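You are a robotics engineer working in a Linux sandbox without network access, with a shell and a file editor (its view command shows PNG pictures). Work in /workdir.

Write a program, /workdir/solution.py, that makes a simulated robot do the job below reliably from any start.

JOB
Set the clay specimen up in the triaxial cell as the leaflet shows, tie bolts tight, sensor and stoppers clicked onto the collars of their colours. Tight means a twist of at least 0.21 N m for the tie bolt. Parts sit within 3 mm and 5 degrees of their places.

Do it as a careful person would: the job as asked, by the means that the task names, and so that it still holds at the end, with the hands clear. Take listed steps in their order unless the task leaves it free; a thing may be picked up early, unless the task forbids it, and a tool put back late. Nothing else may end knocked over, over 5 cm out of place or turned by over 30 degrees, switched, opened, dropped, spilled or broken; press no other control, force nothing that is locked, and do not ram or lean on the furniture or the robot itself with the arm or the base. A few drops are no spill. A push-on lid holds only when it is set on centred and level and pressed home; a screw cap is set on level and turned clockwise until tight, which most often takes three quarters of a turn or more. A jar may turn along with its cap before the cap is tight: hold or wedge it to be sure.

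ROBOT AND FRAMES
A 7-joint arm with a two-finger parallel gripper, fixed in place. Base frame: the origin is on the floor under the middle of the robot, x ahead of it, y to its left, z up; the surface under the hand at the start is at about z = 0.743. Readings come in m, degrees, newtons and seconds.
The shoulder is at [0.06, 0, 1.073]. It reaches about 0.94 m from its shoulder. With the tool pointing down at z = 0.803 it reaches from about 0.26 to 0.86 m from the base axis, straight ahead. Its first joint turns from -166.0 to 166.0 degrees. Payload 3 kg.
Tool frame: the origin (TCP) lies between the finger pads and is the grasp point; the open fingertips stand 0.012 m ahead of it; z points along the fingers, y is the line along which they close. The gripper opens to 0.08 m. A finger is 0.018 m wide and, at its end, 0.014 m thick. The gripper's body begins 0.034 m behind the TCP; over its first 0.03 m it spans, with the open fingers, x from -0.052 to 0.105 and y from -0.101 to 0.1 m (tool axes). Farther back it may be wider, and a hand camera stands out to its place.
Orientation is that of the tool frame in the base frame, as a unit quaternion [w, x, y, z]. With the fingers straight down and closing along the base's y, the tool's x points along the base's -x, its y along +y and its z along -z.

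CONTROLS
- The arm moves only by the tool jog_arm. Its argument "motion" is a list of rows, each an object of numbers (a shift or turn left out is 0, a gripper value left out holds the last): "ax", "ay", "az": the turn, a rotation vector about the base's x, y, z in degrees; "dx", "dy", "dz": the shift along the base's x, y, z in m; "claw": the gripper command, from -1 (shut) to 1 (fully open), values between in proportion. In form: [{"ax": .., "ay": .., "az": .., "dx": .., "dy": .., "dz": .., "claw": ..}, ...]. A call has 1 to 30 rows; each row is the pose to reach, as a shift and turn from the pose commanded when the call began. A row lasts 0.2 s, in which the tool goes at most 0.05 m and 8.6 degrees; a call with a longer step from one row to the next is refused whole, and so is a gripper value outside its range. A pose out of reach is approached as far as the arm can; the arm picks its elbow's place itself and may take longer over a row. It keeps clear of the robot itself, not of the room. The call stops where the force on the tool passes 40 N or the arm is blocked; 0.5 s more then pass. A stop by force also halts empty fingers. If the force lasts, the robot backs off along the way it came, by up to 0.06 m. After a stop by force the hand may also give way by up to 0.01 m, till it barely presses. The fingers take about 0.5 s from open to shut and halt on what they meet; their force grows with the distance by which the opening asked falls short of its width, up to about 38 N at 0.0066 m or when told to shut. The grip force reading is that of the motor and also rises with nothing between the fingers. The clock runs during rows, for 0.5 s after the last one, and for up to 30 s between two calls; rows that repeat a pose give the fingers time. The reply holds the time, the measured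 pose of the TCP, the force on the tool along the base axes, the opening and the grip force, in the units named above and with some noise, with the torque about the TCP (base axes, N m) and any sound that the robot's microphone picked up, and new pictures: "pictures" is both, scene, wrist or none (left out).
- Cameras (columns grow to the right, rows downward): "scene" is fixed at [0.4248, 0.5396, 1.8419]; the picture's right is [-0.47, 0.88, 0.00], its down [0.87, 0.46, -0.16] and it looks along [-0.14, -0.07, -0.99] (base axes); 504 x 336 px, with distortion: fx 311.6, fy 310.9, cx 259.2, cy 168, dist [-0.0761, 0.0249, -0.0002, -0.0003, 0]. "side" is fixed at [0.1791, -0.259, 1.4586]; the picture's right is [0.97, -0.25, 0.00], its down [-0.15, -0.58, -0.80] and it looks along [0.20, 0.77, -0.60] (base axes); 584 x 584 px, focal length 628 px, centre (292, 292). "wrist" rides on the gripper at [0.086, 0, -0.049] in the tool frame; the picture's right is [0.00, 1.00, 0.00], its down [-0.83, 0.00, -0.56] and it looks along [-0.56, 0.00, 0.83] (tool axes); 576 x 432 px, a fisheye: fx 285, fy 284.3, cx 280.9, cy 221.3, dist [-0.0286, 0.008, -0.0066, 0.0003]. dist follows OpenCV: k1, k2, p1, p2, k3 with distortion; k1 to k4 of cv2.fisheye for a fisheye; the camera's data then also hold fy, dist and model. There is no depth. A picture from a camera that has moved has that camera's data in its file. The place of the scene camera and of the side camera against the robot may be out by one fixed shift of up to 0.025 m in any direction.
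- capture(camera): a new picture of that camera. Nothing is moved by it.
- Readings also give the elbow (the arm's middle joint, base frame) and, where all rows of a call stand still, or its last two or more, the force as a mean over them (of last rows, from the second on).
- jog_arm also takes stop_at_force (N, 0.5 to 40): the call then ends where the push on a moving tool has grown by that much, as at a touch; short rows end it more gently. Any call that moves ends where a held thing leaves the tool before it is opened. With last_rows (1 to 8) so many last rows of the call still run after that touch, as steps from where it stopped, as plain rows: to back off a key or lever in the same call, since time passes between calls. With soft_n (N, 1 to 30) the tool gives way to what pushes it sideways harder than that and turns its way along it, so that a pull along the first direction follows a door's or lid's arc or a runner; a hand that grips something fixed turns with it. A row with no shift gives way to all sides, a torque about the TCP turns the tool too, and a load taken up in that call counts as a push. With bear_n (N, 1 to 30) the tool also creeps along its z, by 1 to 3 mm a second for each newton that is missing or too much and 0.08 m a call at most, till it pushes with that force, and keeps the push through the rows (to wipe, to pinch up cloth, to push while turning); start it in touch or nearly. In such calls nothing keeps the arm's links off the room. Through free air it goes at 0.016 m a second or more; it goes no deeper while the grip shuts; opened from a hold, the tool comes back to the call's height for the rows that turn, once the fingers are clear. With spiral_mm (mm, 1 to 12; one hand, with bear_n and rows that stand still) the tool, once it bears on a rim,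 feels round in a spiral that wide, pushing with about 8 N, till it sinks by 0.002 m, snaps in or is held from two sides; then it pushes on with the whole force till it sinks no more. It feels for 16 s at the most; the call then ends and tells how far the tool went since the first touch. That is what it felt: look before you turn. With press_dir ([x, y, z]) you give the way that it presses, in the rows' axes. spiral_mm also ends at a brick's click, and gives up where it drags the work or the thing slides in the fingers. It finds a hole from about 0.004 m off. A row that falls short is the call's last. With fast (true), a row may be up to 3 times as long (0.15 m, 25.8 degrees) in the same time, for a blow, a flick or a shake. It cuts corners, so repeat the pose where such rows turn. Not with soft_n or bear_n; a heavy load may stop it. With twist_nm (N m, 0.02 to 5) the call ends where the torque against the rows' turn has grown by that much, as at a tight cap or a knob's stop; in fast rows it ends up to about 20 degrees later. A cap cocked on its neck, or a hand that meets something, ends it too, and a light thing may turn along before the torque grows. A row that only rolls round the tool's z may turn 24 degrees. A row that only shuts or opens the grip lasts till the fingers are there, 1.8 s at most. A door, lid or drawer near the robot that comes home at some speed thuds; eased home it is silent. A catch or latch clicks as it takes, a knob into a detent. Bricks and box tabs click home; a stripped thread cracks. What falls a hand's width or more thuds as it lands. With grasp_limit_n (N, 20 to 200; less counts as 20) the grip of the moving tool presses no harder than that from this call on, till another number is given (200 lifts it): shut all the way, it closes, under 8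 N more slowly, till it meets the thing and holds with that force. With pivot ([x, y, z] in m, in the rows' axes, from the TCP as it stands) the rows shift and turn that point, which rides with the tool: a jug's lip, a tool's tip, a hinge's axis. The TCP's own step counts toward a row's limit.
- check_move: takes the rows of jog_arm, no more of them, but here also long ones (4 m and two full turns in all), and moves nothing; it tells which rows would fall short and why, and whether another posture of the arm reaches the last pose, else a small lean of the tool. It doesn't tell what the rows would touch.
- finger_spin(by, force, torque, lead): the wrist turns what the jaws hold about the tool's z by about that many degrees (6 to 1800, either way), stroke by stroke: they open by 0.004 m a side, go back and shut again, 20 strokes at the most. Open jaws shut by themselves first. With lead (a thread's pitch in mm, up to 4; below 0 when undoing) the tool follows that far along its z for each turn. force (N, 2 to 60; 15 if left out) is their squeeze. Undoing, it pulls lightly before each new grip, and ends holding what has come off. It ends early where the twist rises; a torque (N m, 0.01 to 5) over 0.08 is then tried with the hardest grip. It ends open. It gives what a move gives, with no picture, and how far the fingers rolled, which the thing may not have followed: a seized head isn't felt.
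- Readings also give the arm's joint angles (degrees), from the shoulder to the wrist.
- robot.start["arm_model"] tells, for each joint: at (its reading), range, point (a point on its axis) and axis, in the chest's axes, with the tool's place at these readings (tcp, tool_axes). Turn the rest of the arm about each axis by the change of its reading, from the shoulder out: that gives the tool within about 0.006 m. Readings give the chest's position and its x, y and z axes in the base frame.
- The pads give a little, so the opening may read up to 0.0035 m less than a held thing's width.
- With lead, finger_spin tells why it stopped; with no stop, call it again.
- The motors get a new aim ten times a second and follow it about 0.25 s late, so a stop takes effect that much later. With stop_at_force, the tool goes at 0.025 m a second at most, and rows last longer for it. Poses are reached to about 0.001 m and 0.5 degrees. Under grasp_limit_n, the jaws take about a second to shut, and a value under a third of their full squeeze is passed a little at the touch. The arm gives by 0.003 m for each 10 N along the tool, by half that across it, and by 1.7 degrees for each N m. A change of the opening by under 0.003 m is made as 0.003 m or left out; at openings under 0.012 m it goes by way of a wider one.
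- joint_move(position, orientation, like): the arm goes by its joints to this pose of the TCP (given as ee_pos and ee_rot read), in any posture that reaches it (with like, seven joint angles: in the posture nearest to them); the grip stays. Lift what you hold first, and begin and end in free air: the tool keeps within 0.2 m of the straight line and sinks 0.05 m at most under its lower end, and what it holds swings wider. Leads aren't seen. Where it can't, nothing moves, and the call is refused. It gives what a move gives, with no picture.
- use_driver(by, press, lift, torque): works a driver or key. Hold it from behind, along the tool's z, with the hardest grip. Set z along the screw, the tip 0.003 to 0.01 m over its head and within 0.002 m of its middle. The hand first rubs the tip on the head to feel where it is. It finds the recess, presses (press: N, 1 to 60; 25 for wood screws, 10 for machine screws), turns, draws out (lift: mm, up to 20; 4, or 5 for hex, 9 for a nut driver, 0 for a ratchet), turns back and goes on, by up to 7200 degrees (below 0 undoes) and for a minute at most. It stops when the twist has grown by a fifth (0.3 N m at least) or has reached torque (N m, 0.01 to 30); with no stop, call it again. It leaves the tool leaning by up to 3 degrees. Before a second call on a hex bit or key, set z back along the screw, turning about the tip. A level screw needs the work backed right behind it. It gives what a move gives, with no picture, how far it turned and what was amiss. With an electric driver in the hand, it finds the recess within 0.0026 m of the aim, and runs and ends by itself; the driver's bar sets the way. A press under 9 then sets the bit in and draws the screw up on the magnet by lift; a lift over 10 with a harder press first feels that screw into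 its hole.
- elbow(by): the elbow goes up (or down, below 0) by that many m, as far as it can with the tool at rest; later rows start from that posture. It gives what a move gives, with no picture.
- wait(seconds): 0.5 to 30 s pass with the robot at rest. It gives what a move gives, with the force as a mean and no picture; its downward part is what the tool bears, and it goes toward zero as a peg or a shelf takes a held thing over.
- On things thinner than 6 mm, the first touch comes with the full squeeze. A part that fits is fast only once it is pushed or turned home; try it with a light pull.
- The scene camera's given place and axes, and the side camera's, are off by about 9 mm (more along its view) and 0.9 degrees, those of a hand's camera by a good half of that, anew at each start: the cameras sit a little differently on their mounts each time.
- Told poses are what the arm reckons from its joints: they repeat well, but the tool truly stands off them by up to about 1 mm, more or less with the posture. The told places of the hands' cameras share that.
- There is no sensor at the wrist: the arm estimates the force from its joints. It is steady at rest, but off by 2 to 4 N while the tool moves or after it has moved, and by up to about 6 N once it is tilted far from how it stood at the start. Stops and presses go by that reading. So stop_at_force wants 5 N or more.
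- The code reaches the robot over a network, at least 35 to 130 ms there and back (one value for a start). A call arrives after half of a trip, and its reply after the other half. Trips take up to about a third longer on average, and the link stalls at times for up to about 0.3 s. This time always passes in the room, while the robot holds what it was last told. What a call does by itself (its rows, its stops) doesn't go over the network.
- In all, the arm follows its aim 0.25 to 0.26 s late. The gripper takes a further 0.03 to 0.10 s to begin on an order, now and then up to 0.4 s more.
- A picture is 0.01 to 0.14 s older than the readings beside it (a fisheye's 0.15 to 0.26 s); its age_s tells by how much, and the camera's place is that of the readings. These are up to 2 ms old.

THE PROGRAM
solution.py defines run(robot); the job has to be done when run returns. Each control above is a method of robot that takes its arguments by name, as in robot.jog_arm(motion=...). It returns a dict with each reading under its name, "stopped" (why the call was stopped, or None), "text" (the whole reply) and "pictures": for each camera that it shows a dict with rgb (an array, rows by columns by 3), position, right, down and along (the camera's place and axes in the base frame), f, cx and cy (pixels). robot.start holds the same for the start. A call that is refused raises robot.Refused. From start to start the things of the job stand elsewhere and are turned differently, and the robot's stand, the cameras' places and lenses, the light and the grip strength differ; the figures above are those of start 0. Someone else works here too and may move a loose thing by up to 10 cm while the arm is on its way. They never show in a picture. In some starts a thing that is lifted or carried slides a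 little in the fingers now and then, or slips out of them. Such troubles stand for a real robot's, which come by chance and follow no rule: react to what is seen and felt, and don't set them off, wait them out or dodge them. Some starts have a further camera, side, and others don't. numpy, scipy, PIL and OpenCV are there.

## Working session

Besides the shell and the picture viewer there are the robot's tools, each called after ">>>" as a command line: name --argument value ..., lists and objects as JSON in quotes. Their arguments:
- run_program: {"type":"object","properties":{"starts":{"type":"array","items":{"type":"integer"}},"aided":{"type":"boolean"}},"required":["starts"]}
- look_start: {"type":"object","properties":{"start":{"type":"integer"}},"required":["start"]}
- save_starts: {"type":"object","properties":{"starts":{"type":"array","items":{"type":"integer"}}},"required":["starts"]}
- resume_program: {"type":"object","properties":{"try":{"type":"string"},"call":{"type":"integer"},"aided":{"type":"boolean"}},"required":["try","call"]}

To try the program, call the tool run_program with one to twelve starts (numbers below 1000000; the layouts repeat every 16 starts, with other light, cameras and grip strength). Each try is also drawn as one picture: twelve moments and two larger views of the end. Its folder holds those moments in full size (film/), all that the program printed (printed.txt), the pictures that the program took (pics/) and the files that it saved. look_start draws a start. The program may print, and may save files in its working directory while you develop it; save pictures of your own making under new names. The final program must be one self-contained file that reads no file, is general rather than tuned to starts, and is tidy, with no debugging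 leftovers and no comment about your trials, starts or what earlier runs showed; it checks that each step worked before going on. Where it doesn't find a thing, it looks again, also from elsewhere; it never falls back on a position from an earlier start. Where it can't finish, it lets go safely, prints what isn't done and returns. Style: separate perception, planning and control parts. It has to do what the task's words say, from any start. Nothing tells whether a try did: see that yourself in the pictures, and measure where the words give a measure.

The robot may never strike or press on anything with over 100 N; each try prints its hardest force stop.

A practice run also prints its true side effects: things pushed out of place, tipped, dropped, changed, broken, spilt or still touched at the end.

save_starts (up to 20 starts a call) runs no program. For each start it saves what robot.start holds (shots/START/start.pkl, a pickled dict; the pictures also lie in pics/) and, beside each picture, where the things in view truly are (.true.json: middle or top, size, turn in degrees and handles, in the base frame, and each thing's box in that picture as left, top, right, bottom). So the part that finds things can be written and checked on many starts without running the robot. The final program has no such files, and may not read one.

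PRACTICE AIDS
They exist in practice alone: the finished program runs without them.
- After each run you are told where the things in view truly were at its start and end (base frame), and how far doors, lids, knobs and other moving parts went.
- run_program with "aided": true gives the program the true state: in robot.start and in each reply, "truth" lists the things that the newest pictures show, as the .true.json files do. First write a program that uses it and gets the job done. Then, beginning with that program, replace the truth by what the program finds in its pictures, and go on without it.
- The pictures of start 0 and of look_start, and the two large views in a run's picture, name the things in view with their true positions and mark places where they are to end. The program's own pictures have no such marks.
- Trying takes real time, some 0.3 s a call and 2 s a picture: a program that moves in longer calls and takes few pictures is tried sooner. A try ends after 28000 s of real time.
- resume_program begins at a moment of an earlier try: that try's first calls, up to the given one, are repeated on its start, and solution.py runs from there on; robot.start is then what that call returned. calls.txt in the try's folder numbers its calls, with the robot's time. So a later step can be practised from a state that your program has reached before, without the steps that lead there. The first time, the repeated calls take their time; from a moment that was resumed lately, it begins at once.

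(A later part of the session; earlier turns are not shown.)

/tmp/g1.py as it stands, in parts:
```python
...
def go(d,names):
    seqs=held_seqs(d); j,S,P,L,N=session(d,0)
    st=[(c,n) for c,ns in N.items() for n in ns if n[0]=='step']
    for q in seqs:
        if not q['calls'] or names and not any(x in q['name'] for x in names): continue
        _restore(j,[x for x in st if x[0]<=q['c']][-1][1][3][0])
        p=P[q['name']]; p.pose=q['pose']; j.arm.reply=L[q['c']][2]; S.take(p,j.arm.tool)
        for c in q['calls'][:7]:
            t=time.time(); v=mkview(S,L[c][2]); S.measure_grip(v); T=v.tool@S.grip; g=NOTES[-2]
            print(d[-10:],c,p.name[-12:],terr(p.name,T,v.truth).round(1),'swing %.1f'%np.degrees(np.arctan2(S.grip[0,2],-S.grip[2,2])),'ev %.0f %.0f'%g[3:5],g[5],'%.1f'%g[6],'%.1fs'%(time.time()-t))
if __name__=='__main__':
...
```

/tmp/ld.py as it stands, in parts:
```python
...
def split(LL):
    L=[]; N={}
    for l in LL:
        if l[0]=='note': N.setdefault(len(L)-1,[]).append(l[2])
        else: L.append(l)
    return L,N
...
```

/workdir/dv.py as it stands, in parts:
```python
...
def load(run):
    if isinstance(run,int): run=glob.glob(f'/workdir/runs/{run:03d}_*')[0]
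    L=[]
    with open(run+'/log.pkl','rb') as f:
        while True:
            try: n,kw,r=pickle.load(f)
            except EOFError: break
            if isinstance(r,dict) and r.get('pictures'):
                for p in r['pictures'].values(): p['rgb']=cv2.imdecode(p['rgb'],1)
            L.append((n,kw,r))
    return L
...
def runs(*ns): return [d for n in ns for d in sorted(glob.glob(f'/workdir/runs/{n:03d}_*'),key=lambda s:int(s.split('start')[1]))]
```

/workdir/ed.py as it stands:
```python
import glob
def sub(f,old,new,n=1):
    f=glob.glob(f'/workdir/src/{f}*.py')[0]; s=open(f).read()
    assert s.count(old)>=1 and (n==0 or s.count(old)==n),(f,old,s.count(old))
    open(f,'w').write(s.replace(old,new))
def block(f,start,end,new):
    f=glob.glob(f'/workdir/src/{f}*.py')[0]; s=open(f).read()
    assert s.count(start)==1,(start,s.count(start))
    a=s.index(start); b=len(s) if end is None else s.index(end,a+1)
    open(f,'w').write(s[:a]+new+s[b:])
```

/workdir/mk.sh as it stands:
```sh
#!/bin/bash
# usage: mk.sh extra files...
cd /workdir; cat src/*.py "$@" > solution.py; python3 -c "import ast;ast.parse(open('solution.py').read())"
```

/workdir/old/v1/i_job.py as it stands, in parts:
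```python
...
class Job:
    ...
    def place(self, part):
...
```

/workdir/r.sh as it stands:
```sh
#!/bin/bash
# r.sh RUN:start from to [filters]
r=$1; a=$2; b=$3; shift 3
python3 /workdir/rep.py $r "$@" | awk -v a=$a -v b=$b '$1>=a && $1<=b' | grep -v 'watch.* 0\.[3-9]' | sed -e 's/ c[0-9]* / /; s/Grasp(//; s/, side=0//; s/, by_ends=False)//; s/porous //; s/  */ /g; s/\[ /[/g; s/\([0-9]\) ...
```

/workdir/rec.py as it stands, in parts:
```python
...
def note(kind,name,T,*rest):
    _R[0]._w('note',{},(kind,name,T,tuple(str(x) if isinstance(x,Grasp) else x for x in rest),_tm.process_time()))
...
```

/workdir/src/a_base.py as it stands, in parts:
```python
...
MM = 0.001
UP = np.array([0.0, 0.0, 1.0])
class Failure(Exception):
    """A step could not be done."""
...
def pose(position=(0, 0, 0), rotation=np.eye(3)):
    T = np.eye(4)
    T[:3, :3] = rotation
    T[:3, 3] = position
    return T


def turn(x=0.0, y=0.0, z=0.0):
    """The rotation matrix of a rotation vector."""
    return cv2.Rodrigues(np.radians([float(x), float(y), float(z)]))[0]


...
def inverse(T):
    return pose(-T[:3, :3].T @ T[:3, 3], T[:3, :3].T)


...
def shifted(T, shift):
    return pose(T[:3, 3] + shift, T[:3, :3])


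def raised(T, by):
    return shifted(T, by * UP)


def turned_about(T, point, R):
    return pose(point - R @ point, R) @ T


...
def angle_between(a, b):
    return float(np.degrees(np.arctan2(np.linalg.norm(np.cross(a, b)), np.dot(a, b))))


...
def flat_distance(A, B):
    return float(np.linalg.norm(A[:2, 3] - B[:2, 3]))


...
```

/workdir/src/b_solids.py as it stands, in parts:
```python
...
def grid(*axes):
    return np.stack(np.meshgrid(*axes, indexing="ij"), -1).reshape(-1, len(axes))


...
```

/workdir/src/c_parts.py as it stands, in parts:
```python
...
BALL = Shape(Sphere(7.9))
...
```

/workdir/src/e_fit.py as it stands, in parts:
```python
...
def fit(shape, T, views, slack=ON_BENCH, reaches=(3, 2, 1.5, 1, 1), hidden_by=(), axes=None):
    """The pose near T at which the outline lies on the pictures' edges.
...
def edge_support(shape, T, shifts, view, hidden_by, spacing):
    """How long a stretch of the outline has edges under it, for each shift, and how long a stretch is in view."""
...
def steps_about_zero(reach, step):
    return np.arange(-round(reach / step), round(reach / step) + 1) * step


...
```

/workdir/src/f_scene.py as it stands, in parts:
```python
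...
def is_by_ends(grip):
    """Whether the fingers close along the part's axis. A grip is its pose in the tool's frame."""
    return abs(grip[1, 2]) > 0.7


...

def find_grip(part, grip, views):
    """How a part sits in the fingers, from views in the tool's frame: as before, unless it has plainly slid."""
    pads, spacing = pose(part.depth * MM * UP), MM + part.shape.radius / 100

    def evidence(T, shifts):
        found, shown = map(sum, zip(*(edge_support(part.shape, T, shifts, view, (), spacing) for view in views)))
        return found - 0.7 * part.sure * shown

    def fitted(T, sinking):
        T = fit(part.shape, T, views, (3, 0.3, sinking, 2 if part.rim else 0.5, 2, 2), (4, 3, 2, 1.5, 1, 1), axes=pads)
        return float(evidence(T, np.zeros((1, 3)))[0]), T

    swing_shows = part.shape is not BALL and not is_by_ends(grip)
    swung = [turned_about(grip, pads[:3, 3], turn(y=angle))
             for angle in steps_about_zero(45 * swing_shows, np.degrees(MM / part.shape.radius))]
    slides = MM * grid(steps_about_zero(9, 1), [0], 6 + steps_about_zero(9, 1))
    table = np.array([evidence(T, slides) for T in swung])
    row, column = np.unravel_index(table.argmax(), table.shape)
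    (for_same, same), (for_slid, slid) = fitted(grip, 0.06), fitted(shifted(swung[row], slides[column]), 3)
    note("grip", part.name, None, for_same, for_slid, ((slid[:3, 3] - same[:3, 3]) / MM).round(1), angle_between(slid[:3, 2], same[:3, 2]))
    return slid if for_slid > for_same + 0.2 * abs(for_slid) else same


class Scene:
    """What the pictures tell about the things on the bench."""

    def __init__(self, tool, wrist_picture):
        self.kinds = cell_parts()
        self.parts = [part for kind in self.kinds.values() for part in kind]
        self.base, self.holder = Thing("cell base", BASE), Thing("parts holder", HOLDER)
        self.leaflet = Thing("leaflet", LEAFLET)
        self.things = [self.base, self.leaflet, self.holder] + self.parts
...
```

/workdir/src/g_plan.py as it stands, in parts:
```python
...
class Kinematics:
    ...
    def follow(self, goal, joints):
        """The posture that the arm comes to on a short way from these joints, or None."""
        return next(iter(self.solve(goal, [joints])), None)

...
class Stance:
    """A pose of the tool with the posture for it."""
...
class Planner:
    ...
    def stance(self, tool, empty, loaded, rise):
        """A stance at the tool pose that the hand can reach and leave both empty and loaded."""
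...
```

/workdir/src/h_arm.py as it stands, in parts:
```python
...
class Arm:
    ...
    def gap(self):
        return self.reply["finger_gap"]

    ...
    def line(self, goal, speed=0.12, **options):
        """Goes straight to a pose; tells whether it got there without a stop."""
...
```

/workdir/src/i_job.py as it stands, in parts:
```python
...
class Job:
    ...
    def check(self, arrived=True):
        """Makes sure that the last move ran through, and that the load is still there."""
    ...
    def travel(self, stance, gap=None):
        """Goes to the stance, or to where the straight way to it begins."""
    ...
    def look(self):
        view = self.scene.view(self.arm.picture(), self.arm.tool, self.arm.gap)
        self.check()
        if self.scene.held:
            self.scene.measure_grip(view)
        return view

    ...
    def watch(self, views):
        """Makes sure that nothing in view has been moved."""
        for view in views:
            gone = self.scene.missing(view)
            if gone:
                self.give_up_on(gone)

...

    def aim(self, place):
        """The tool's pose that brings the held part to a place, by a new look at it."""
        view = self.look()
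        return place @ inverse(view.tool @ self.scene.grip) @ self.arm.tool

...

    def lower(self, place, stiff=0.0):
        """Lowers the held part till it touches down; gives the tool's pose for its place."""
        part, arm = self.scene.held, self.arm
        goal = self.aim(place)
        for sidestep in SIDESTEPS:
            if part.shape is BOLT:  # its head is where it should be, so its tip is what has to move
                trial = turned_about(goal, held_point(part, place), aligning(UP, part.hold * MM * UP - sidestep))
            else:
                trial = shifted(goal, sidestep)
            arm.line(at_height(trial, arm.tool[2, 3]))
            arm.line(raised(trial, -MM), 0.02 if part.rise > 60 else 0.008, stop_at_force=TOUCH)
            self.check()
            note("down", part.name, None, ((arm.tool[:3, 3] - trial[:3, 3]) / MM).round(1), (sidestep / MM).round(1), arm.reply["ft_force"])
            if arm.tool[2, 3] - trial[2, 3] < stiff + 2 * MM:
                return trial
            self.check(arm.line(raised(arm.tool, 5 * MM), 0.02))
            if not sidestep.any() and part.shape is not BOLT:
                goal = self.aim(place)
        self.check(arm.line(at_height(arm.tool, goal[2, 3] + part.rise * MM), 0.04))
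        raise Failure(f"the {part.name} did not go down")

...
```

```bash
cd /workdir && python3 - <<'E'
from ed import *
block('f_','def find_grip(','class Scene:','''def find_grip(part, grip, views):
    """How a part sits in the fingers, from views in the tool's frame: as before, unless it plainly swung or slid."""
    pads, spacing = pose(part.depth * MM * UP), MM + part.shape.radius / 100
    no_slide, slides = np.zeros((1, 3)), MM * grid(steps_about_zero(9, 1), [0], 6 + steps_about_zero(9, 1))
    swing_shows = part.shape is not BALL and not is_by_ends(grip)
    swings = steps_about_zero(40 * swing_shows, np.degrees(MM / part.shape.radius))

    def evidence(T, shifts, seen_in):
        found, shown = map(sum, zip(*(edge_support(part.shape, T, shifts, view, (), spacing) for view in seen_in)))
        return found - 0.7 * part.sure * shown

    def fitted(T, sinking):
        T = fit(part.shape, T, views, (3, 0.3, sinking, 2 if part.rim else 0.5, 2, 2), (4, 3, 2, 1.5, 1, 1), axes=pads)
        return float(evidence(T, no_slide, views)[0]), T

    merit, grip = fitted(grip, 0.06)
    for shifts, seen_in, sinking in ((no_slide, views, 0.06), (slides, views[-1:], 3)):
        swung = [turned_about(grip, pads[:3, 3], turn(y=angle)) for angle in swings]
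        table = np.array([evidence(T, shifts, seen_in) for T in swung])
        row, column = np.unravel_index(table.argmax(), table.shape)
        other_merit, other = fitted(shifted(swung[row], shifts[column]), sinking)
        note("grip", part.name, None, merit, other_merit, ((other[:3, 3] - grip[:3, 3]) / MM).round(1), angle_between(other[:3, 2], grip[:3, 2]))
        if other_merit > merit + 0.2 * abs(other_merit):
            merit, grip = other_merit, other
    return grip


''')
block('i_','    def aim(self','    def lower(','''    def aim(self, place, view=None):
        """The tool's pose that brings the held part to a place, by a fresh look at it."""
        return place @ inverse((view or self.look()).tool @ self.scene.grip) @ self.arm.tool

    def hover(self, stance, place, rise):
        """Brings the held part over its place."""
        planned = raised(stance.tool, rise)
        self.travel(Stance(planned, self.planner.arm.follow(planned, stance.joints)))
        for height in (rise + 3 * MM, rise - 3 * MM):
            view = self.look()
            self.watch([view])
            goal = self.aim(raised(place, height), view)
            if flat_distance(goal, planned) > 9 * MM or angle_between(goal[:3, 2], planned[:3, 2]) > 5:
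                raise Failure(f"the {self.scene.held.name} slid in the fingers")
            self.check(self.arm.line(goal, 0.05))

''')
sub('i_','''        return place @ inverse((view or self.look()).tool @ self.scene.grip) @ self.arm.tool
''','''        view = view or self.look()
        return place @ inverse(view.tool @ self.scene.grip) @ self.arm.tool
''')
s=open('/tmp/g1.py').read()
s=s.replace("g=NOTES[-2]","g=NOTES[-3]; h=NOTES[-2]").replace("'%.1f'%g[6],","'%.1f'%g[6],'%.0f'%h[4],h[5],'%.1f'%h[6],").replace("for c in q['calls'][:7]","for c in [c for c in q['calls'][:6] if c-1 not in q['calls']]")
open('/tmp/g1.py','w').write(s)
E
python3 /tmp/g1.py 19:2,6 bolt;  ./r.sh 19:6 60 270 seat; ./mk.sh rec.py
```

```text
019_start2 269 tie bolt 1 [-0.5 -2.2 -0.8] swing 8.1 ev 37 70 [12.8  1.7  2.4] 4.4 76 [-0.4  0.3  1.1] 0.4 1.3s
019_start2 272 tie bolt 1 [ 1.1  0.8 -1.1] swing 9.5 ev 48 49 [-0.   0.1  0. ] 0.0 50 [-0.3  0.   0.6] 0.2 1.3s
019_start2 274 tie bolt 1 [ 1.1  0.8 -1.3] swing 9.5 ev 99 101 [-0.  0.  0.] 0.0 102 [-0.2  0.   0.5] 0.1 1.6s
019_start2 276 tie bolt 1 [ 1.1  0.8 -1.3] swing 9.5 ev 149 150 [-0.  0.  0.] 0.0 151 [-0.2 -0.   0.5] 0.1 1.9s
019_start2 278 tie bolt 1 [ 1.1  0.8 -1.3] swing 9.5 ev 146 146 [-0. -0.  0.] 0.0 147 [-0.1 -0.   0.5] 0.2 1.9s
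019_start2 280 tie bolt 1 [ 1.1  0.8 -1.4] swing 9.5 ev 139 140 [ 0. -0.  0.] 0.0 142 [-0.1 -0.   0.5] 0.2 2.0s
019_start6 277 tie bolt 1 [2.3 2.9 0.8] swing -2.0 ev 62 86 [ 6.  -0.7 -0.2] 1.9 86 [-0.4 -0.2  1.2] 0.5 1.5s
019_start6 281 tie bolt 1 [-0.3  1.4  0.7] swing -0.3 ev 48 86 [-8.3  0.1  0.2] 2.5 89 [-0.6 -0.   1.8] 0.5 1.5s
019_start6 284 tie bolt 1 [-0.3  1.4  0.8] swing -0.3 ev 160 160 [ 0. -0.  0.] 0.0 120 [ 8.  -0.3  0.6] 2.9 1.9s
019_start6 286 tie bolt 1 [0.6 1.5 0.9] swing -0.3 ev 247 248 [-0. -0.  0.] 0.0 253 [-0.5 -0.1  1.7] 0.5 2.4s
118 t244 seat lower disc err [0.8 0.9 0.9] tilt 0.9/0 0.883 [0.6 -0.4 0.8] 0.893
147 t287 seat clay specimen err [1.2 0.1 0.8] tilt 0.3/0 0.874 [-0.1 -0.2 0.6] 0.537
176 t341 seat upper disc err [1.1 0.7 1.2] tilt 0.9/0 0.886 [1 -0.6 0.9] 0.857
204 t383 seat top platen err [0.7 1 1.2] tilt 1.3/0 0.904 [0.6 -0.3 0.7] 1.27
236 t439 seat cell wall err [1.6 0.1 0.1] tilt 0.3/0 0.334 [-0.9 -0.1 0.2] 0.909
266 t485 seat cell head err [1.2 1.1 0.9] tilt 0.2/0 yaw 0.3 0.843 [0.1 -0 1 ] 0.214
```

>>> run_program --starts '[2,1,6,9]' --aided true

```text
start 2: the program ran to its end; ended at 1198 s after 467 calls; force stops 0; side effects: none; picture: runs/020_start2/film.png
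truly, at the start (base frame, m): porous disc middle [0.672, 0.273, 0.756], turned 8.0 degrees; clay specimen middle [0.393, 0.783, 0.769], turned -135.0 degrees; porous disc middle [0.682, 0.199, 0.756], turned 8.0 degrees; top platen middle [0.375, 0.533, 0.739], turned -112.0 degrees; cell wall middle [0.46, 0.64, 0.796], turned -129.0 degrees; cell head middle [0.254, 0.734, 0.752], turned 23.0 degrees; loading piston middle [0.723, 0.062, 0.786], turned 116.0 degrees; steel ball middle [0.691, 0.129, 0.764], turned 8.0 degrees; tie bolt middle [0.74, 0.257, 0.829], turned 8.0 degrees; tie bolt middle [0.748, 0.197, 0.829], turned 8.0 degrees; tie bolt middle [0.756, 0.138, 0.829], turned 8.0 degrees; blue stopper middle [0.477, 0.31, 0.742], turned -85.0 degrees; pressure sensor middle [0.536, 0.346, 0.742], turned -151.0 degrees; red stopper middle [0.534, 0.188, 0.742], turned 43.0 degrees
truly, at the end (base frame, m): porous disc middle [0.579, 0.503, 0.779], turned 108.0 degrees; clay specimen middle [0.578, 0.502, 0.821], turned -163.0 degrees; porous disc middle [0.578, 0.502, 0.862], turned -129.0 degrees; top platen middle [0.58, 0.503, 0.873], turned -110.0 degrees; cell wall middle [0.578, 0.502, 0.827], turned -110.0 degrees; cell head middle [0.587, 0.508, 0.909], turned -57.0 degrees; loading piston middle [0.723, 0.062, 0.786], turned 116.0 degrees; steel ball middle [0.691, 0.129, 0.764], turned 8.0 degrees; tie bolt middle [0.741, 0.257, 0.829], turned 2.0 degrees; tie bolt middle [0.748, 0.197, 0.829], turned 8.0 degrees; tie bolt middle [0.756, 0.138, 0.829], turned 8.0 degrees; blue stopper middle [0.477, 0.31, 0.742], turned -85.0 degrees; pressure sensor middle [0.536, 0.346, 0.742], turned -151.0 degrees; red stopper middle [0.534, 0.188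, 0.742], turned 43.0 degrees; cell base middle [0.56, 0.49, 0.754], turned -57.0 degrees
Setback while trying to set the tie bolt 1 in: the tie bolt 1 slipped out of the fingers.
Setback while trying to set the tie bolt 1 in: the tie bolt 1 was not found.
Setback while trying to set the tie bolt 1 in: the tie bolt 1 was not found.
Setback while trying to set the tie bolt 1 in: the tie bolt 1 was not found.
Setback while trying to set the tie bolt 1 in: the tie bolt 1 was not found.
Setback while trying to set the tie bolt 1 in: the tie bolt 1 was not found.
Setback while trying to set the tie bolt 1 in: the hand has no room at the tie bolt 1.
Setback while trying to set the tie bolt 1 in: the hand has no room at the tie bolt 1.
Gave up: 8 tries to set the tie bolt 1 in failed.
Not done: set the tie bolt 1 in; set the tie bolt 2 in; set the tie bolt 3 in; tighten tie bolt 1 to 0.25 N m; tighten tie bolt 2 to 0.25 N m; tighten tie bolt 3 to 0.25 N m; tighten tie bolt 1 to 0.38 N m; tighten tie bolt 2 to 0.38 N m; tighten tie bolt 3 to 0.38 N m; set the loading piston in; set the steel ball in; set the blue stopper in; set the pressure sensor in; set the red stopper in.
real 1558 cpu 924

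start 1: the program ran to its end; ended at 1859 s after 707 calls; force stops 0; side effects: none; picture: runs/020_start1/film.png
truly, at the start (base frame, m): porous disc middle [0.746, -0.217, 0.757], turned -11.0 degrees; clay specimen middle [0.599, 0.224, 0.77], turned 172.0 degrees; porous disc middle [0.732, -0.29, 0.757], turned -11.0 degrees; top platen middle [0.844, 0.339, 0.74], turned -160.0 degrees; cell wall middle [0.784, 0.209, 0.797], turned 156.0 degrees; cell head middle [0.64, 0.355, 0.753], turned 91.0 degrees; loading piston middle [0.513, -0.183, 0.777], turned 55.0 degrees; steel ball middle [0.718, -0.359, 0.764], turned -11.0 degrees; tie bolt middle [0.805, -0.254, 0.83], turned -11.0 degrees; tie bolt middle [0.794, -0.313, 0.83], turned -11.0 degrees; tie bolt middle [0.782, -0.372, 0.83], turned -11.0 degrees; blue stopper middle [0.54, -0.006, 0.743], turned 63.0 degrees; pressure sensor middle [0.496, -0.266, 0.743], turned 0.0 degrees; red stopper middle [0.661, -0.172, 0.743], turned 151.0 degrees
truly, at the end (base frame, m): porous disc middle [0.735, 0.022, 0.78], turned 17.0 degrees; clay specimen middle [0.734, 0.021, 0.821], turned 104.0 degrees; porous disc middle [0.734, 0.021, 0.862], turned -158.0 degrees; top platen middle [0.735, 0.02, 0.873], turned 42.0 degrees; cell wall middle [0.734, 0.022, 0.828], turned -138.0 degrees; cell head middle [0.73, 0.032, 0.91], turned 22.0 degrees; loading piston middle [0.734, 0.023, 0.926], turned -132.0 degrees; steel ball middle [0.734, 0.023, 0.977], turned 171.0 degrees; tie bolt middle [0.796, 0.014, 0.839], turned 88.0 degrees; tie bolt middle [0.711, 0.079, 0.839], turned 79.0 degrees; tie bolt middle [0.696, -0.027, 0.839], turned 18.0 degrees; blue stopper middle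 [0.64, 0.085, 0.783], turned 143.0 degrees; pressure sensor middle [0.633, 0.036, 0.79], turned -157.0 degrees; red stopper middle [0.626, -0.014, 0.783], turned -125.0 degrees; cell base middle [0.713, 0.025, 0.755], turned -98.0 degrees
The cell is set up.
real 1685 cpu 193

start 6: the program ran to its end; ended at 879 s after 406 calls; force stops 0; side effects: tx red on the floor; picture: runs/020_start6/film.png
truly, at the start (base frame, m): porous disc middle [0.506, -0.443, 0.774], turned -33.0 degrees; clay specimen middle [0.412, -0.317, 0.787], turned 30.0 degrees; porous disc middle [0.465, -0.506, 0.774], turned -33.0 degrees; top platen middle [0.743, 0.106, 0.757], turned -164.0 degrees; cell wall middle [0.925, 0.02, 0.814], turned 49.0 degrees; cell head middle [0.72, -0.064, 0.77], turned -92.0 degrees; loading piston middle [0.38, -0.382, 0.793], turned -47.0 degrees; steel ball middle [0.426, -0.565, 0.781], turned -33.0 degrees; tie bolt middle [0.546, -0.5, 0.847], turned -33.0 degrees; tie bolt middle [0.513, -0.55, 0.847], turned -33.0 degrees; tie bolt middle [0.481, -0.6, 0.847], turned -33.0 degrees; blue stopper middle [0.576, -0.351, 0.76], turned -49.0 degrees; pressure sensor middle [0.438, -0.196, 0.76], turned 24.0 degrees; red stopper middle [0.49, -0.132, 0.76], turned 19.0 degrees
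truly, at the end (base frame, m): porous disc middle [0.652, -0.252, 0.797], turned 40.0 degrees; clay specimen middle [0.647, -0.252, 0.838], turned 23.0 degrees; porous disc middle [0.639, -0.249, 0.879], turned 150.0 degrees; top platen middle [0.647, -0.25, 0.89], turned 164.0 degrees; cell wall middle [0.504, -0.196, 0.824], turned 73.0 degrees; cell head middle [0.72, -0.064, 0.77], turned -92.0 degrees; loading piston middle [0.38, -0.382, 0.793], turned -47.0 degrees; steel ball middle [0.426, -0.565, 0.781], turned -33.0 degrees; tie bolt middle [0.546, -0.5, 0.847], turned -33.0 degrees; tie bolt middle [0.513, -0.55, 0.847], turned -33.0 degrees; tie bolt middle [0.481, -0.6, 0.847], turned -33.0 degrees; blue stopper middle [0.499, -0.295, 0.76], turned -136.0 degrees; pressure sensor middle [0.438, -0.196, 0.76], turned 24.0 degrees; red stopper middle [0.739, 0.324, 0.02], turned -47.0 degrees; cell base middle [0.621, -0.238, 0.772], turned -122.0 degrees
Setback while trying to set the lower porous disc in: the blue stopper had left its place.
Setback while trying to set the cell wall in: the red stopper had left its place.
Setback while trying to set the cell wall in: the red stopper was not found.
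Setback while trying to set the cell wall in: the red stopper was not found.
Setback while trying to set the cell wall in: the red stopper was not found.
Setback while trying to set the cell wall in: the cell wall slipped out of the fingers.
Setback while trying to set the cell wall in: the red stopper was not found.
Setback while trying to set the cell wall in: the red stopper was not found.
Setback while trying to set the cell wall in: the red stopper was not found.
Gave up: 8 tries to set the cell wall in failed.
Not done: set the cell wall in; set the cell head in; set the tie bolt 1 in; set the tie bolt 2 in; set the tie bolt 3 in; tighten tie bolt 1 to 0.25 N m; tighten tie bolt 2 to 0.25 N m; tighten tie bolt 3 to 0.25 N m; tighten tie bolt 1 to 0.38 N m; tighten tie bolt 2 to 0.38 N m; tighten tie bolt 3 to 0.38 N m; set the loading piston in; set the steel ball in; set the blue stopper in; set the pressure sensor in; set the red stopper in.
real 852 cpu 240

start 9: the program ran to its end; ended at 738 s after 352 calls; force stops 0; side effects: none; picture: runs/020_start9/film.png
truly, at the start (base frame, m): porous disc middle [0.625, 0.519, 0.775], turned 20.0 degrees; clay specimen middle [0.322, 0.778, 0.788], turned -51.0 degrees; porous disc middle [0.651, 0.449, 0.775], turned 20.0 degrees; top platen middle [0.106, 0.636, 0.758], turned 151.0 degrees; cell wall middle [0.246, 0.691, 0.815], turned 43.0 degrees; cell head middle [0.152, 0.834, 0.771], turned -13.0 degrees; loading piston middle [0.545, 0.592, 0.794], turned 21.0 degrees; steel ball middle [0.676, 0.383, 0.782], turned 20.0 degrees; tie bolt middle [0.695, 0.518, 0.848], turned 20.0 degrees; tie bolt middle [0.716, 0.462, 0.848], turned 20.0 degrees; tie bolt middle [0.737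, 0.406, 0.848], turned 20.0 degrees; blue stopper middle [0.443, 0.34, 0.761], turned -146.0 degrees; pressure sensor middle [0.614, 0.277, 0.761], turned -97.0 degrees; red stopper middle [0.214, 0.513, 0.761], turned 66.0 degrees
truly, at the end (base frame, m): porous disc middle [0.402, 0.618, 0.798], turned 134.0 degrees; clay specimen middle [0.402, 0.619, 0.839], turned 113.0 degrees; porous disc middle [0.402, 0.618, 0.88], turned -151.0 degrees; top platen middle [0.402, 0.618, 0.891], turned 120.0 degrees; cell wall middle [0.402, 0.618, 0.846], turned -5.0 degrees; cell head middle [0.409, 0.624, 0.928], turned -46.0 degrees; loading piston middle [0.545, 0.592, 0.794], turned 21.0 degrees; steel ball middle [0.676, 0.383, 0.782], turned 20.0 degrees; tie bolt middle [0.446, 0.661, 0.864], turned 41.0 degrees; tie bolt middle [0.342, 0.634, 0.864], turned 74.0 degrees; tie bolt middle [0.417, 0.557, 0.864], turned 90.0 degrees; blue stopper middle [0.443, 0.34, 0.761], turned -146.0 degrees; pressure sensor middle [0.614, 0.277, 0.761], turned -97.0 degrees; red stopper middle [0.214, 0.513, 0.761], turned 66.0 degrees; cell base middle [0.386, 0.602, 0.773], turned -46.0 degrees
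Setback while trying to tighten tie bolt 1 to 0.25 N m: the hand has no room at the tie bolt 1.
Setback while trying to tighten tie bolt 1 to 0.25 N m: the hand has no room at the tie bolt 1.
Setback while trying to tighten tie bolt 1 to 0.25 N m: the hand has no room at the tie bolt 1.
Setback while trying to tighten tie bolt 1 to 0.25 N m: the hand has no room at the tie bolt 1.
Setback while trying to tighten tie bolt 1 to 0.25 N m: the hand has no room at the tie bolt 1.
Setback while trying to tighten tie bolt 1 to 0.25 N m: the hand has no room at the tie bolt 1.
Setback while trying to tighten tie bolt 1 to 0.25 N m: the hand has no room at the tie bolt 1.
Setback while trying to tighten tie bolt 1 to 0.25 N m: the hand has no room at the tie bolt 1.
Gave up: 8 tries to tighten tie bolt 1 to 0.25 N m failed.
Not done: tighten tie bolt 1 to 0.25 N m; tighten tie bolt 2 to 0.25 N m; tighten tie bolt 3 to 0.25 N m; tighten tie bolt 1 to 0.38 N m; tighten tie bolt 2 to 0.38 N m; tighten tie bolt 3 to 0.38 N m; set the loading piston in; set the steel ball in; set the blue stopper in; set the pressure sensor in; set the red stopper in.
real 760 cpu 251
```

```bash
cd /workdir && cat > trk.py <<'E'
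# trk.py RUN:start name : truth track
import sys
from dv import *
a=sys.argv[1].split(':'); d=[d for d in runs(int(a[0])) if d.endswith('start'+a[1])][0]
last={}; n=-1
with open(d+'/log.pkl','rb') as f:
  while True:
    try: k,kw,r=pickle.load(f)
    except EOFError: break
    if k=='note':
        if r[0]=='setback': print(n,'setback',r[3][0])
        continue
    n+=1
    if not isinstance(r,dict): continue
    if r.get('heard'): print(n,'t%.0f'%r['time_s'],k,'heard',r['heard'],r['ee_pos'],r['stopped'])
    for nm in sys.argv[2:]:
        cur=[(x['centre'],x['yaw'],x['tilt']) for x in (r.get('truth') or []) if nm in x['name']] if r.get('pictures') else []
        for c in cur:
            if not any(np.linalg.norm(np.subtract(c[0],o[0]))<0.002 for o in last.get(nm,[])): print(n,'t%.0f'%r['time_s'],nm,*c,'tool',r['ee_pos'],r['finger_gap'])
        if cur: last[nm]=(last.get(nm,[])+cur)[-(1 if len(cur)==1 and 'bolt' not in nm and 'disc' not in nm else 12):]
E
python3 trk.py 20:6 red blue wall | head -50; cat calls.py
```

```text
0 t0 red [0.49, -0.132, 0.76] 19.0 90 tool [0.2227, -0.3273, 1.1328] 0.08
0 t0 blue [0.576, -0.351, 0.76] -49.0 90 tool [0.2227, -0.3273, 1.1328] 0.08
0 t0 wall [0.925, 0.02, 0.814] 49.0 0 tool [0.2227, -0.3273, 1.1328] 0.08
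67 t157 blue [0.499, -0.295, 0.76] -136.0 90 tool [0.5777, -0.3504, 0.8142] 0.0499
67 setback the blue stopper had left its place
197 t378 wall [0.925, 0.021, 0.828] 50.0 1 tool [0.9022, 0.0626, 0.8859] 0.0058
203 t390 wall [0.641, -0.251, 0.976] 168.0 0 tool [0.6176, -0.2901, 1.0328] 0.0058
203 setback the red stopper had left its place
208 t399 wall [0.477, -0.214, 0.91] 61.0 25 tool [0.4648, -0.1631, 0.9622] 0.0058
211 t405 wall [0.399, -0.145, 0.945] 7.0 24 tool [0.4334, -0.1054, 0.9968] 0.0058
213 t410 wall [0.456, -0.074, 0.922] -62.0 34 tool [0.5059, -0.1003, 0.9688] 0.0058
216 t416 wall [0.534, -0.242, 1.034] -7.0 41 tool [0.59, -0.2207, 1.0773] 0.0058
218 t422 wall [0.585, -0.384, 0.998] 89.0 22 tool [0.5508, -0.3469, 1.0504] 0.0058
221 t428 wall [0.591, -0.156, 1.003] 45.0 24 tool [0.5942, -0.1035, 1.055] 0.0058
224 t434 wall [0.721, 0.114, 1.024] -9.0 34 tool [0.7723, 0.1387, 1.0717] 0.0058
227 t440 wall [0.613, -0.055, 1.024] -9.0 34 tool [0.6643, -0.0307, 1.0719] 0.0058
229 t446 wall [0.398, -0.391, 1.024] -9.0 34 tool [0.4497, -0.3678, 1.072] 0.0058
231 t450 wall [0.29, -0.56, 1.024] -9.0 34 tool [0.3422, -0.537, 1.0716] 0.0058
233 t456 wall [0.5, -0.201, 1.0] -80.0 20 tool [0.5424, -0.2288, 1.0547] 0.0057
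235 t464 wall [0.492, -0.233, 0.942] 77.0 20 tool [0.4653, -0.1898, 0.9968] 0.0057
237 t469 wall [0.402, -0.146, 0.942] 7.0 20 tool [0.4331, -0.1058, 0.9966] 0.0057
239 t475 wall [0.454, -0.035, 0.938] -63.0 16 tool [0.502, -0.0467, 0.9968] 0.0056
241 t483 wall [0.492, -0.232, 0.938] 77.0 17 tool [0.4648, -0.1899, 0.9966] 0.0056
243 t488 wall [0.422, -0.152, 0.904] 7.0 16 tool [0.4516, -0.1103, 0.9621] 0.0056
246 t495 wall [0.453, -0.034, 0.938] -63.0 16 tool [0.5014, -0.0467, 0.9965] 0.0056
246 setback the red stopper was not found
248 t502 wall [0.521, -0.23, 0.934] 92.0 14 tool [0.4834, -0.1991, 0.9968] 0.0054
250 t508 wall [0.447, -0.159, 0.911] 9.0 24 tool [0.4846, -0.1196, 0.969] 0.0054
253 t514 wall [0.465, -0.099, 0.924] -77.0 14 tool [0.5087, -0.1214, 0.9861] 0.0054
256 t520 wall [0.53, -0.239, 1.062] -7.0 31 tool [0.5832, -0.2162, 1.1171] 0.0054
258 t527 wall [0.588, -0.378, 0.987] 90.0 12 tool [0.5507, -0.3466, 1.0506] 0.0054
260 t532 wall [0.69, -0.129, 1.028] 60.0 14 tool [0.6742, -0.0809, 1.0903] 0.0054
263 t538 wall [0.727, 0.083, 1.013] 7.0 24 tool [0.7655, 0.1218, 1.0715] 0.0054
266 t544 wall [0.617, -0.058, 1.013] -8.0 24 tool [0.6644, -0.0305, 1.072] 0.0054
268 t551 wall [0.391, -0.388, 1.051] -8.0 24 tool [0.4384, -0.3614, 1.1097] 0.0054
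270 t555 wall [0.302, -0.593, 1.009] 7.0 16 tool [0.3353, -0.5533, 1.072] 0.0051
272 t562 wall [0.497, -0.212, 0.99] -78.0 6 tool [0.5422, -0.2287, 1.0551] 0.0051
274 t570 wall [0.541, -0.16, 0.921] 79.0 6 tool [0.5076, -0.1259, 0.986] 0.0051
276 t575 wall [0.431, -0.152, 0.897] 9.0 6 tool [0.4508, -0.1079, 0.9613] 0.0051
278 t580 wall [0.456, -0.084, 0.907] -60.0 16 tool [0.5048, -0.0976, 0.9695] 0.0051
280 t588 wall [0.509, -0.207, 0.896] 79.0 6 tool [0.4765, -0.1732, 0.9615] 0.0051
282 t594 wall [0.432, -0.154, 0.898] 9.0 6 tool [0.4521, -0.1108, 0.9622] 0.0051
284 t600 wall [0.473, -0.051, 0.897] -76.0 6 tool [0.5183, -0.0666, 0.9619] 0.0051
284 setback the red stopper was not found
286 t608 wall [0.509, -0.208, 0.897] 79.0 6 tool [0.476, -0.1735, 0.9614] 0.0051
288 t613 wall [0.431, -0.154, 0.897] 9.0 6 tool [0.4512, -0.1109, 0.9616] 0.0051
290 t619 wall [0.456, -0.064, 0.897] -61.0 6 tool [0.503, -0.0668, 0.962] 0.0051
293 t625 wall [0.536, -0.243, 1.057] -7.0 23 tool [0.583, -0.2166, 1.1165] 0.0051
295 t631 wall [0.59, -0.37, 0.985] 91.0 4 tool [0.5502, -0.3464, 1.0507] 0.0051
298 t638 wall [0.667, -0.188, 0.99] 77.0 6 tool [0.6344, -0.153, 1.0552] 0.0051
import sys
from dv import *
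a=sys.argv[1].split(':'); d=[d for d in runs(int(a[0])) if len(a)==1 or d.endswith('start'+a[1])][0]
L=[l for l in load(d) if l[0]!='note']
skip=('chest','elbow','time_s','joints allow','ee_rot')
for s in sys.argv[2:]:
    s=[int(x) for x in s.split('-')]
    for n in range(s[0],min(s[-1]+1,len(L))):
        k,kw,r=L[n]; kw=dict(kw)
        if 'motion' in kw: kw['motion']=(len(kw['motion']),{a:round(b,4) for a,b in kw['motion'][-1].items() if abs(b)>(0.2 if a[0]=='a' else 1e-4)})
        for x in ('like','position'):
            if x in kw: kw[x]=np.round(kw[x],0 if x=='like' else 3).tolist()
        kw.pop('orientation',None)
        print(n,k,kw,'->',r if isinstance(r,str) else '; '.join(l for l in r['text'].split('\n') if not l.startswith(skip))[:520])
```

View /workdir/runs/020_start6/film.png

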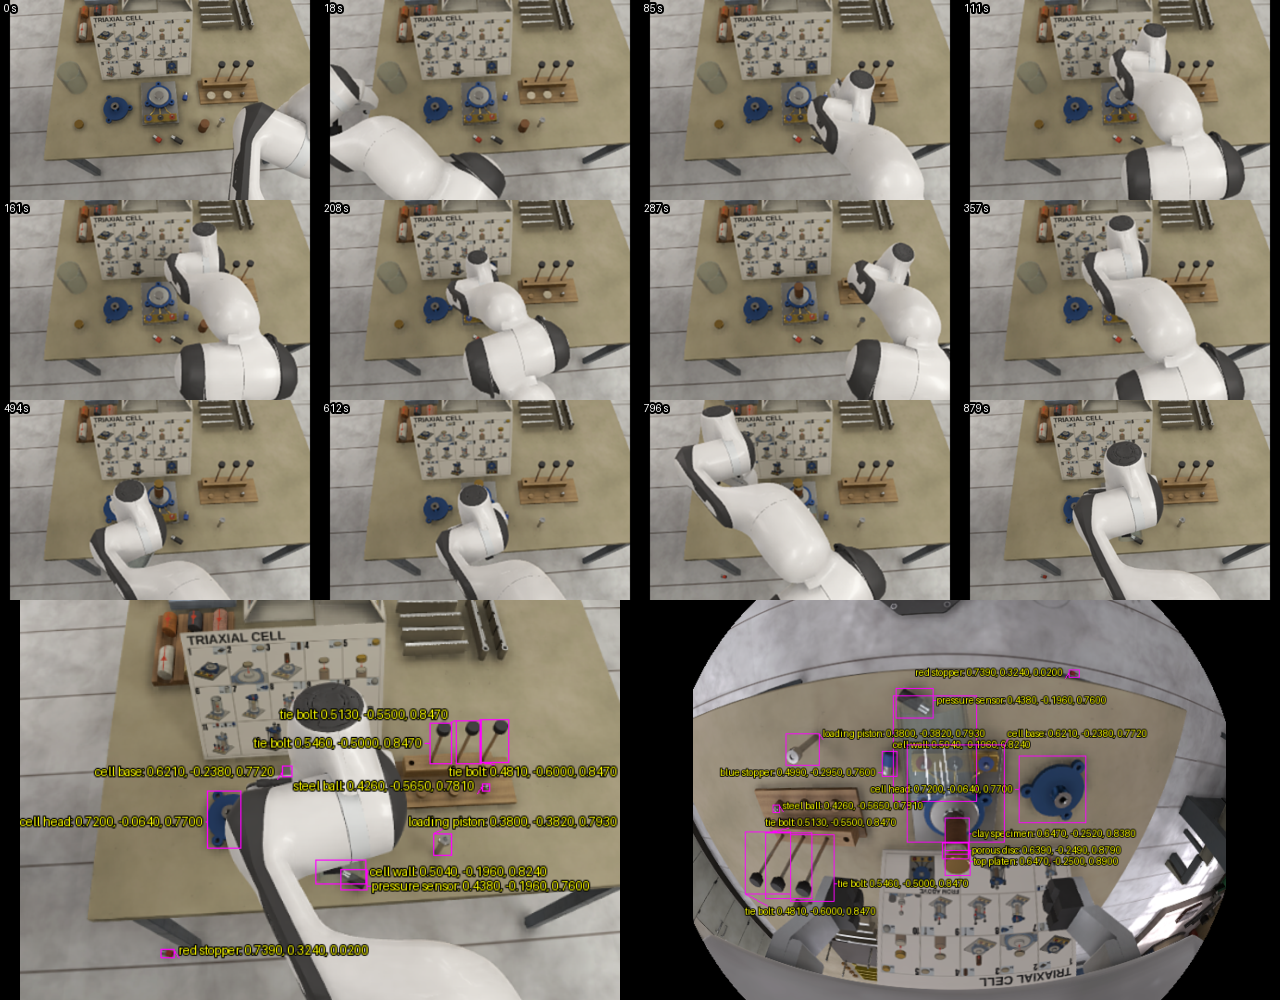

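```bash
cd /workdir && python3 trk.py 20:6 red | head; python3 - <<'E'
from dv import *
L=[l for l in load('runs/020_start6') if l[0]!='note']
print([(n,round(r['time_s'])) for n,(k,kw,r) in enumerate(L[:230]) if n>140 and isinstance(r,dict) and r.get('pictures') and any('red' in x['name'] for x in r['truth'])])
E
python3 calls.py 20:6 196-202 | cut -c1-330; python3 pics.py 20:6 186 188 197 203 208 211
```

```text
0 t0 red [0.49, -0.132, 0.76] 19.0 90 tool [0.2227, -0.3273, 1.1328] 0.08
67 setback the blue stopper had left its place
203 setback the red stopper had left its place
246 setback the red stopper was not found
284 setback the red stopper was not found
323 setback the red stopper was not found
333 setback the cell wall slipped out of the fingers
334 t734 jog_arm heard thud, thud [0.5906, -0.2209, 1.0778] None
337 t738 red [0.739, 0.324, 0.02] -47.0 90 tool [0.4799, -0.1513, 0.9272] 0.08
367 setback the red stopper was not found
[(141, 284), (145, 293), (147, 296), (149, 298), (156, 313), (158, 317), (160, 323), (163, 327), (165, 330), (169, 334), (172, 338), (174, 341), (176, 343), (183, 354), (185, 358), (188, 366), (191, 370), (193, 374), (197, 378), (203, 390), (208, 399), (211, 405), (213, 410), (216, 416), (218, 422), (221, 428), (224, 434), (227, 440), (229, 446)]
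196 jog_arm {'motion': (2, {'dz': 0.015})} -> ee_pos: [0.9019, 0.0624, 0.8867]; ft_force: [-0.8, 1.9, -2.6]; wrist_torque: [-0.12, -0.05, 0.07]; finger_gap: 0.0058; gripper_force: 24.2; joint angles: [0.8, 61.8, 3.8, 54.0, 8.0, 47.3, -32.4]
197 jog_arm {'motion': (2, {}), 'pictures': 'wrist'} -> ee_pos: [0.9022, 0.0626, 0.8859]; ft_force: [-0.7, 1.8, -2.7]; mean force: [-0.75, 1.83, -2.64]; wrist_torque: [-0.11, -0.05, 0.07]; finger_gap: 0.0058; gripper_force: 24.0; joint angles: [0.8, 61.9, 3.8, 54.0, 8.0, 47.2, -32.4]
198 jog_arm {'motion': (2, {'dz': 0.02})} -> ee_pos: [0.902, 0.0628, 0.9063]; ft_force: [0.6, 1.9, -3.2]; wrist_torque: [0.03, 0.06, -0.02]; finger_gap: 0.0058; gripper_force: 23.5; joint angles: [0.8, 60.2, 3.8, 54.1, 7.9, 48.8, -32.1]
199 joint_move {'position': [0.842, 0.058, 0.95], 'like': [-0.0, 41.0, 5.0, 81.0, 9.0, 41.0, -34.0]} -> ee_pos: [0.842, 0.0581, 0.9504]; ft_force: [-1.2, 0.4, -1.4]; wrist_torque: [0.14, 0.07, 0.11]; finger_gap: 0.0058; gripper_force: 24.2; joint angles: [-0.6, 41.3, 4.7, 81.0, 9.3, 40.8, -33.6]
200 joint_move {'position': [0.767, -0.137, 1.02], 'like': [-14.0, 35.0, 3.0, 76.0, 5.0, 71.0, -105.0]} -> ee_pos: [0.7665, -0.1373, 1.02]; ft_force: [-0.5, 1.0, 0.1]; wrist_torque: [0.05, 0.09, 0.13]; finger_gap: 0.0058; gripper_force: 24.2; joint angles: [-16.1, 34.7, 4.8, 76.0, 4.0, 70.6, -104.2]
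201 joint_move {'position': [0.617, -0.29, 1.11], 'like': [-29.0, 28.0, 1.0, 71.0, 1.0, 100.0, -176.0]} -> ee_pos: [0.6173, -0.2898, 1.1095]; ft_force: [0.3, -0.5, -2.7]; wrist_torque: [0.08, 0.18, -0.01]; finger_gap: 0.0058; gripper_force: 23.8; joint angles: [-30.5, 28.0, 3.5, 71.1, 0.0, 100.1, -175.6]
202 joint_move {'position': [0.617, -0.29, 1.033], 'like': [-28.0, 29.0, 1.0, 81.0, 1.0, 89.0, -177.0]} -> ee_pos: [0.6178, -0.2902, 1.033]; ft_force: [1.2, 0.5, -0.2]; wrist_torque: [0.03, 0.22, 0.16]; finger_gap: 0.0058; gripper_force: 23.9; joint angles: [-30.7, 28.7, 3.7, 81.3, -0.3, 89.1, -175.6]
```

View /workdir/tmp/a.png

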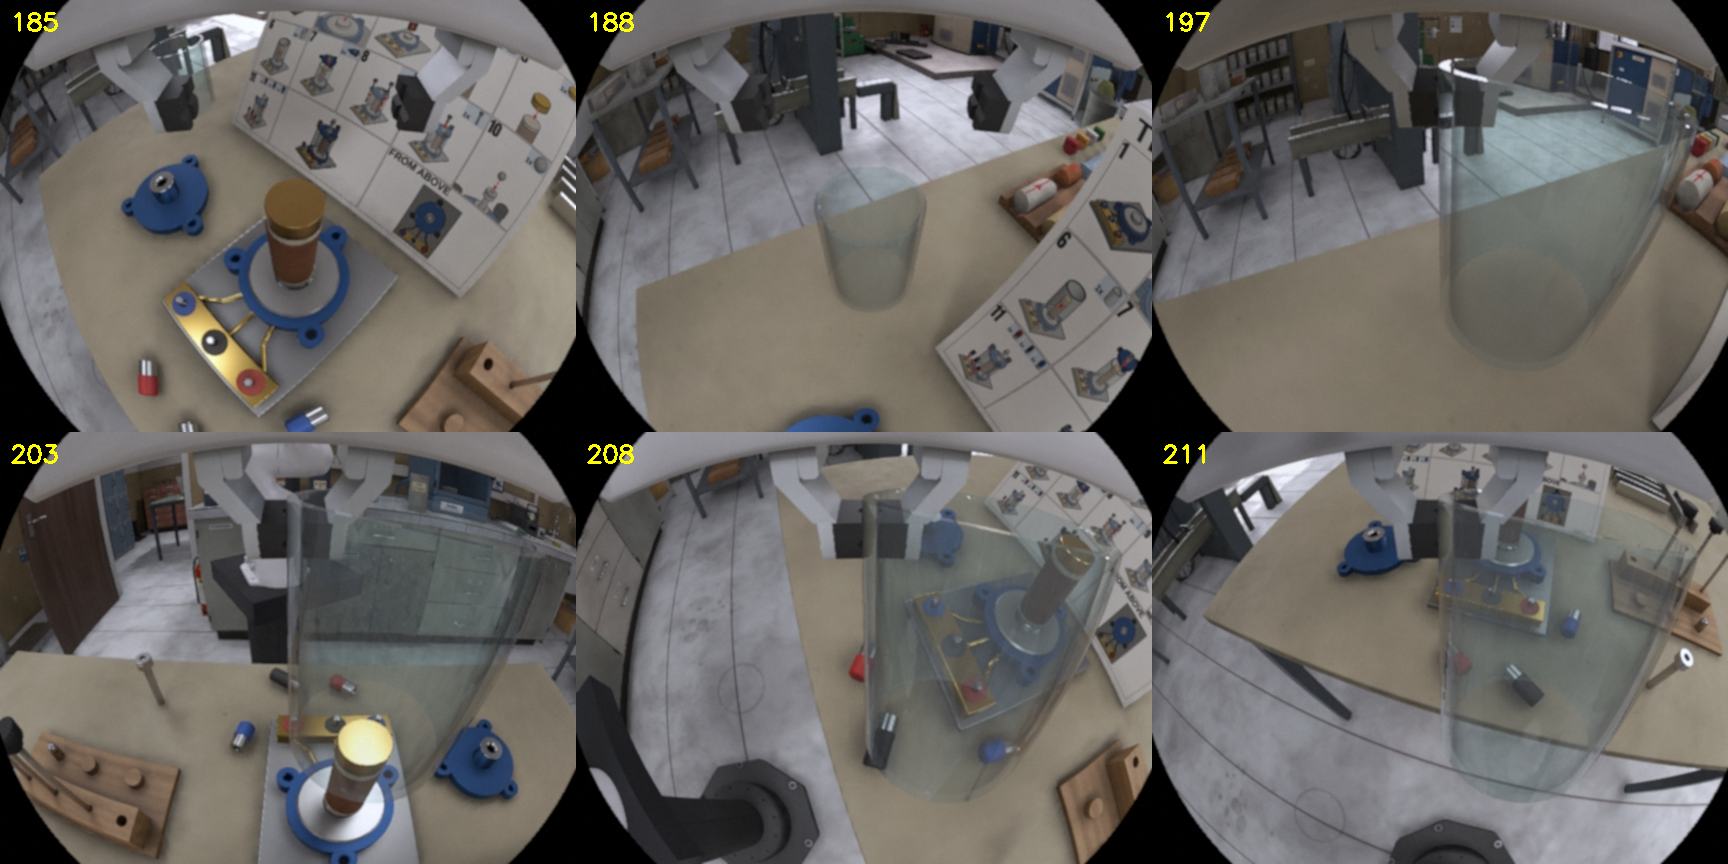

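```bash
cd /workdir && python3 calls.py 20:6 230-235 | cut -c1-260; python3 pics.py 20:6 227 229 231 233 235 237;  python3 -c "
import cv2
a=cv2.imread('tmp/a.png'); cv2.imwrite('tmp/a.png',cv2.resize(a,None,fx=.75,fy=.75,interpolation=cv2.INTER_AREA))"; sed -n 230,238p runs/020_start6/calls.txt | cut -c1-150
```

```text
230 joint_move {'position': [0.342, -0.537, 1.072], 'like': [-57.0, 19.0, -3.0, 91.0, -6.0, 83.0, -27.0]} -> ee_pos: [0.3409, -0.5373, 1.0716]; ft_force: [0.2, 0.5, -0.6]; wrist_torque: [0.1, -0.13, 0.19]; finger_gap: 0.0058; gripper_force: 24.0; joint angles:
231 jog_arm {'motion': (2, {}), 'pictures': 'wrist'} -> ee_pos: [0.3422, -0.537, 1.0716]; ft_force: [-0.5, 0.0, -0.6]; mean force: [-0.41, 0.19, -0.64]; wrist_torque: [0.14, -0.19, 0.21]; finger_gap: 0.0058; gripper_force: 24.1; joint angles: [-56.1, 18.6, -4.
232 joint_move {'position': [0.542, -0.229, 1.055], 'like': [-29.0, -1.0, 2.0, 122.0, 6.0, 60.0, 73.0]} -> ee_pos: [0.5425, -0.2284, 1.0549]; ft_force: [0.1, 0.2, -1.5]; wrist_torque: [-0.04, 0.0, 0.02]; finger_gap: 0.0057; gripper_force: 24.0; joint angles: [
233 jog_arm {'motion': (2, {}), 'pictures': 'wrist'} -> ee_pos: [0.5424, -0.2288, 1.0547]; ft_force: [-0.1, -0.3, -2.4]; mean force: [-0.11, -0.23, -2.46]; wrist_torque: [0.0, 0.01, 0.04]; finger_gap: 0.0057; gripper_force: 23.7; joint angles: [-31.8, -0.7, 4.
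234 joint_move {'position': [0.466, -0.19, 0.997], 'like': [-21.0, -11.0, -3.0, 142.0, -7.0, 50.0, -73.0]} -> ee_pos: [0.4655, -0.1899, 0.9965]; ft_force: [1.0, 0.3, -0.5]; wrist_torque: [0.24, 0.29, 0.07]; finger_gap: 0.0057; gripper_force: 24.1; joint angles
235 jog_arm {'motion': (2, {}), 'pictures': 'wrist'} -> ee_pos: [0.4653, -0.1898, 0.9968]; ft_force: [0.8, 1.1, 0.5]; mean force: [0.85, 1.04, 0.44]; wrist_torque: [0.16, 0.26, 0.04]; finger_gap: 0.0057; gripper_force: 24.5; joint angles: [-23.6, -10.9, -0.1, 
230 449.0 s joint_move
231 450.0 s jog_arm
232 454.9 s joint_move
233 455.9 s jog_arm
234 463.0 s joint_move
235 463.9 s jog_arm
236 468.3 s joint_move
237 469.2 s jog_arm
238 473.9 s joint_move
```

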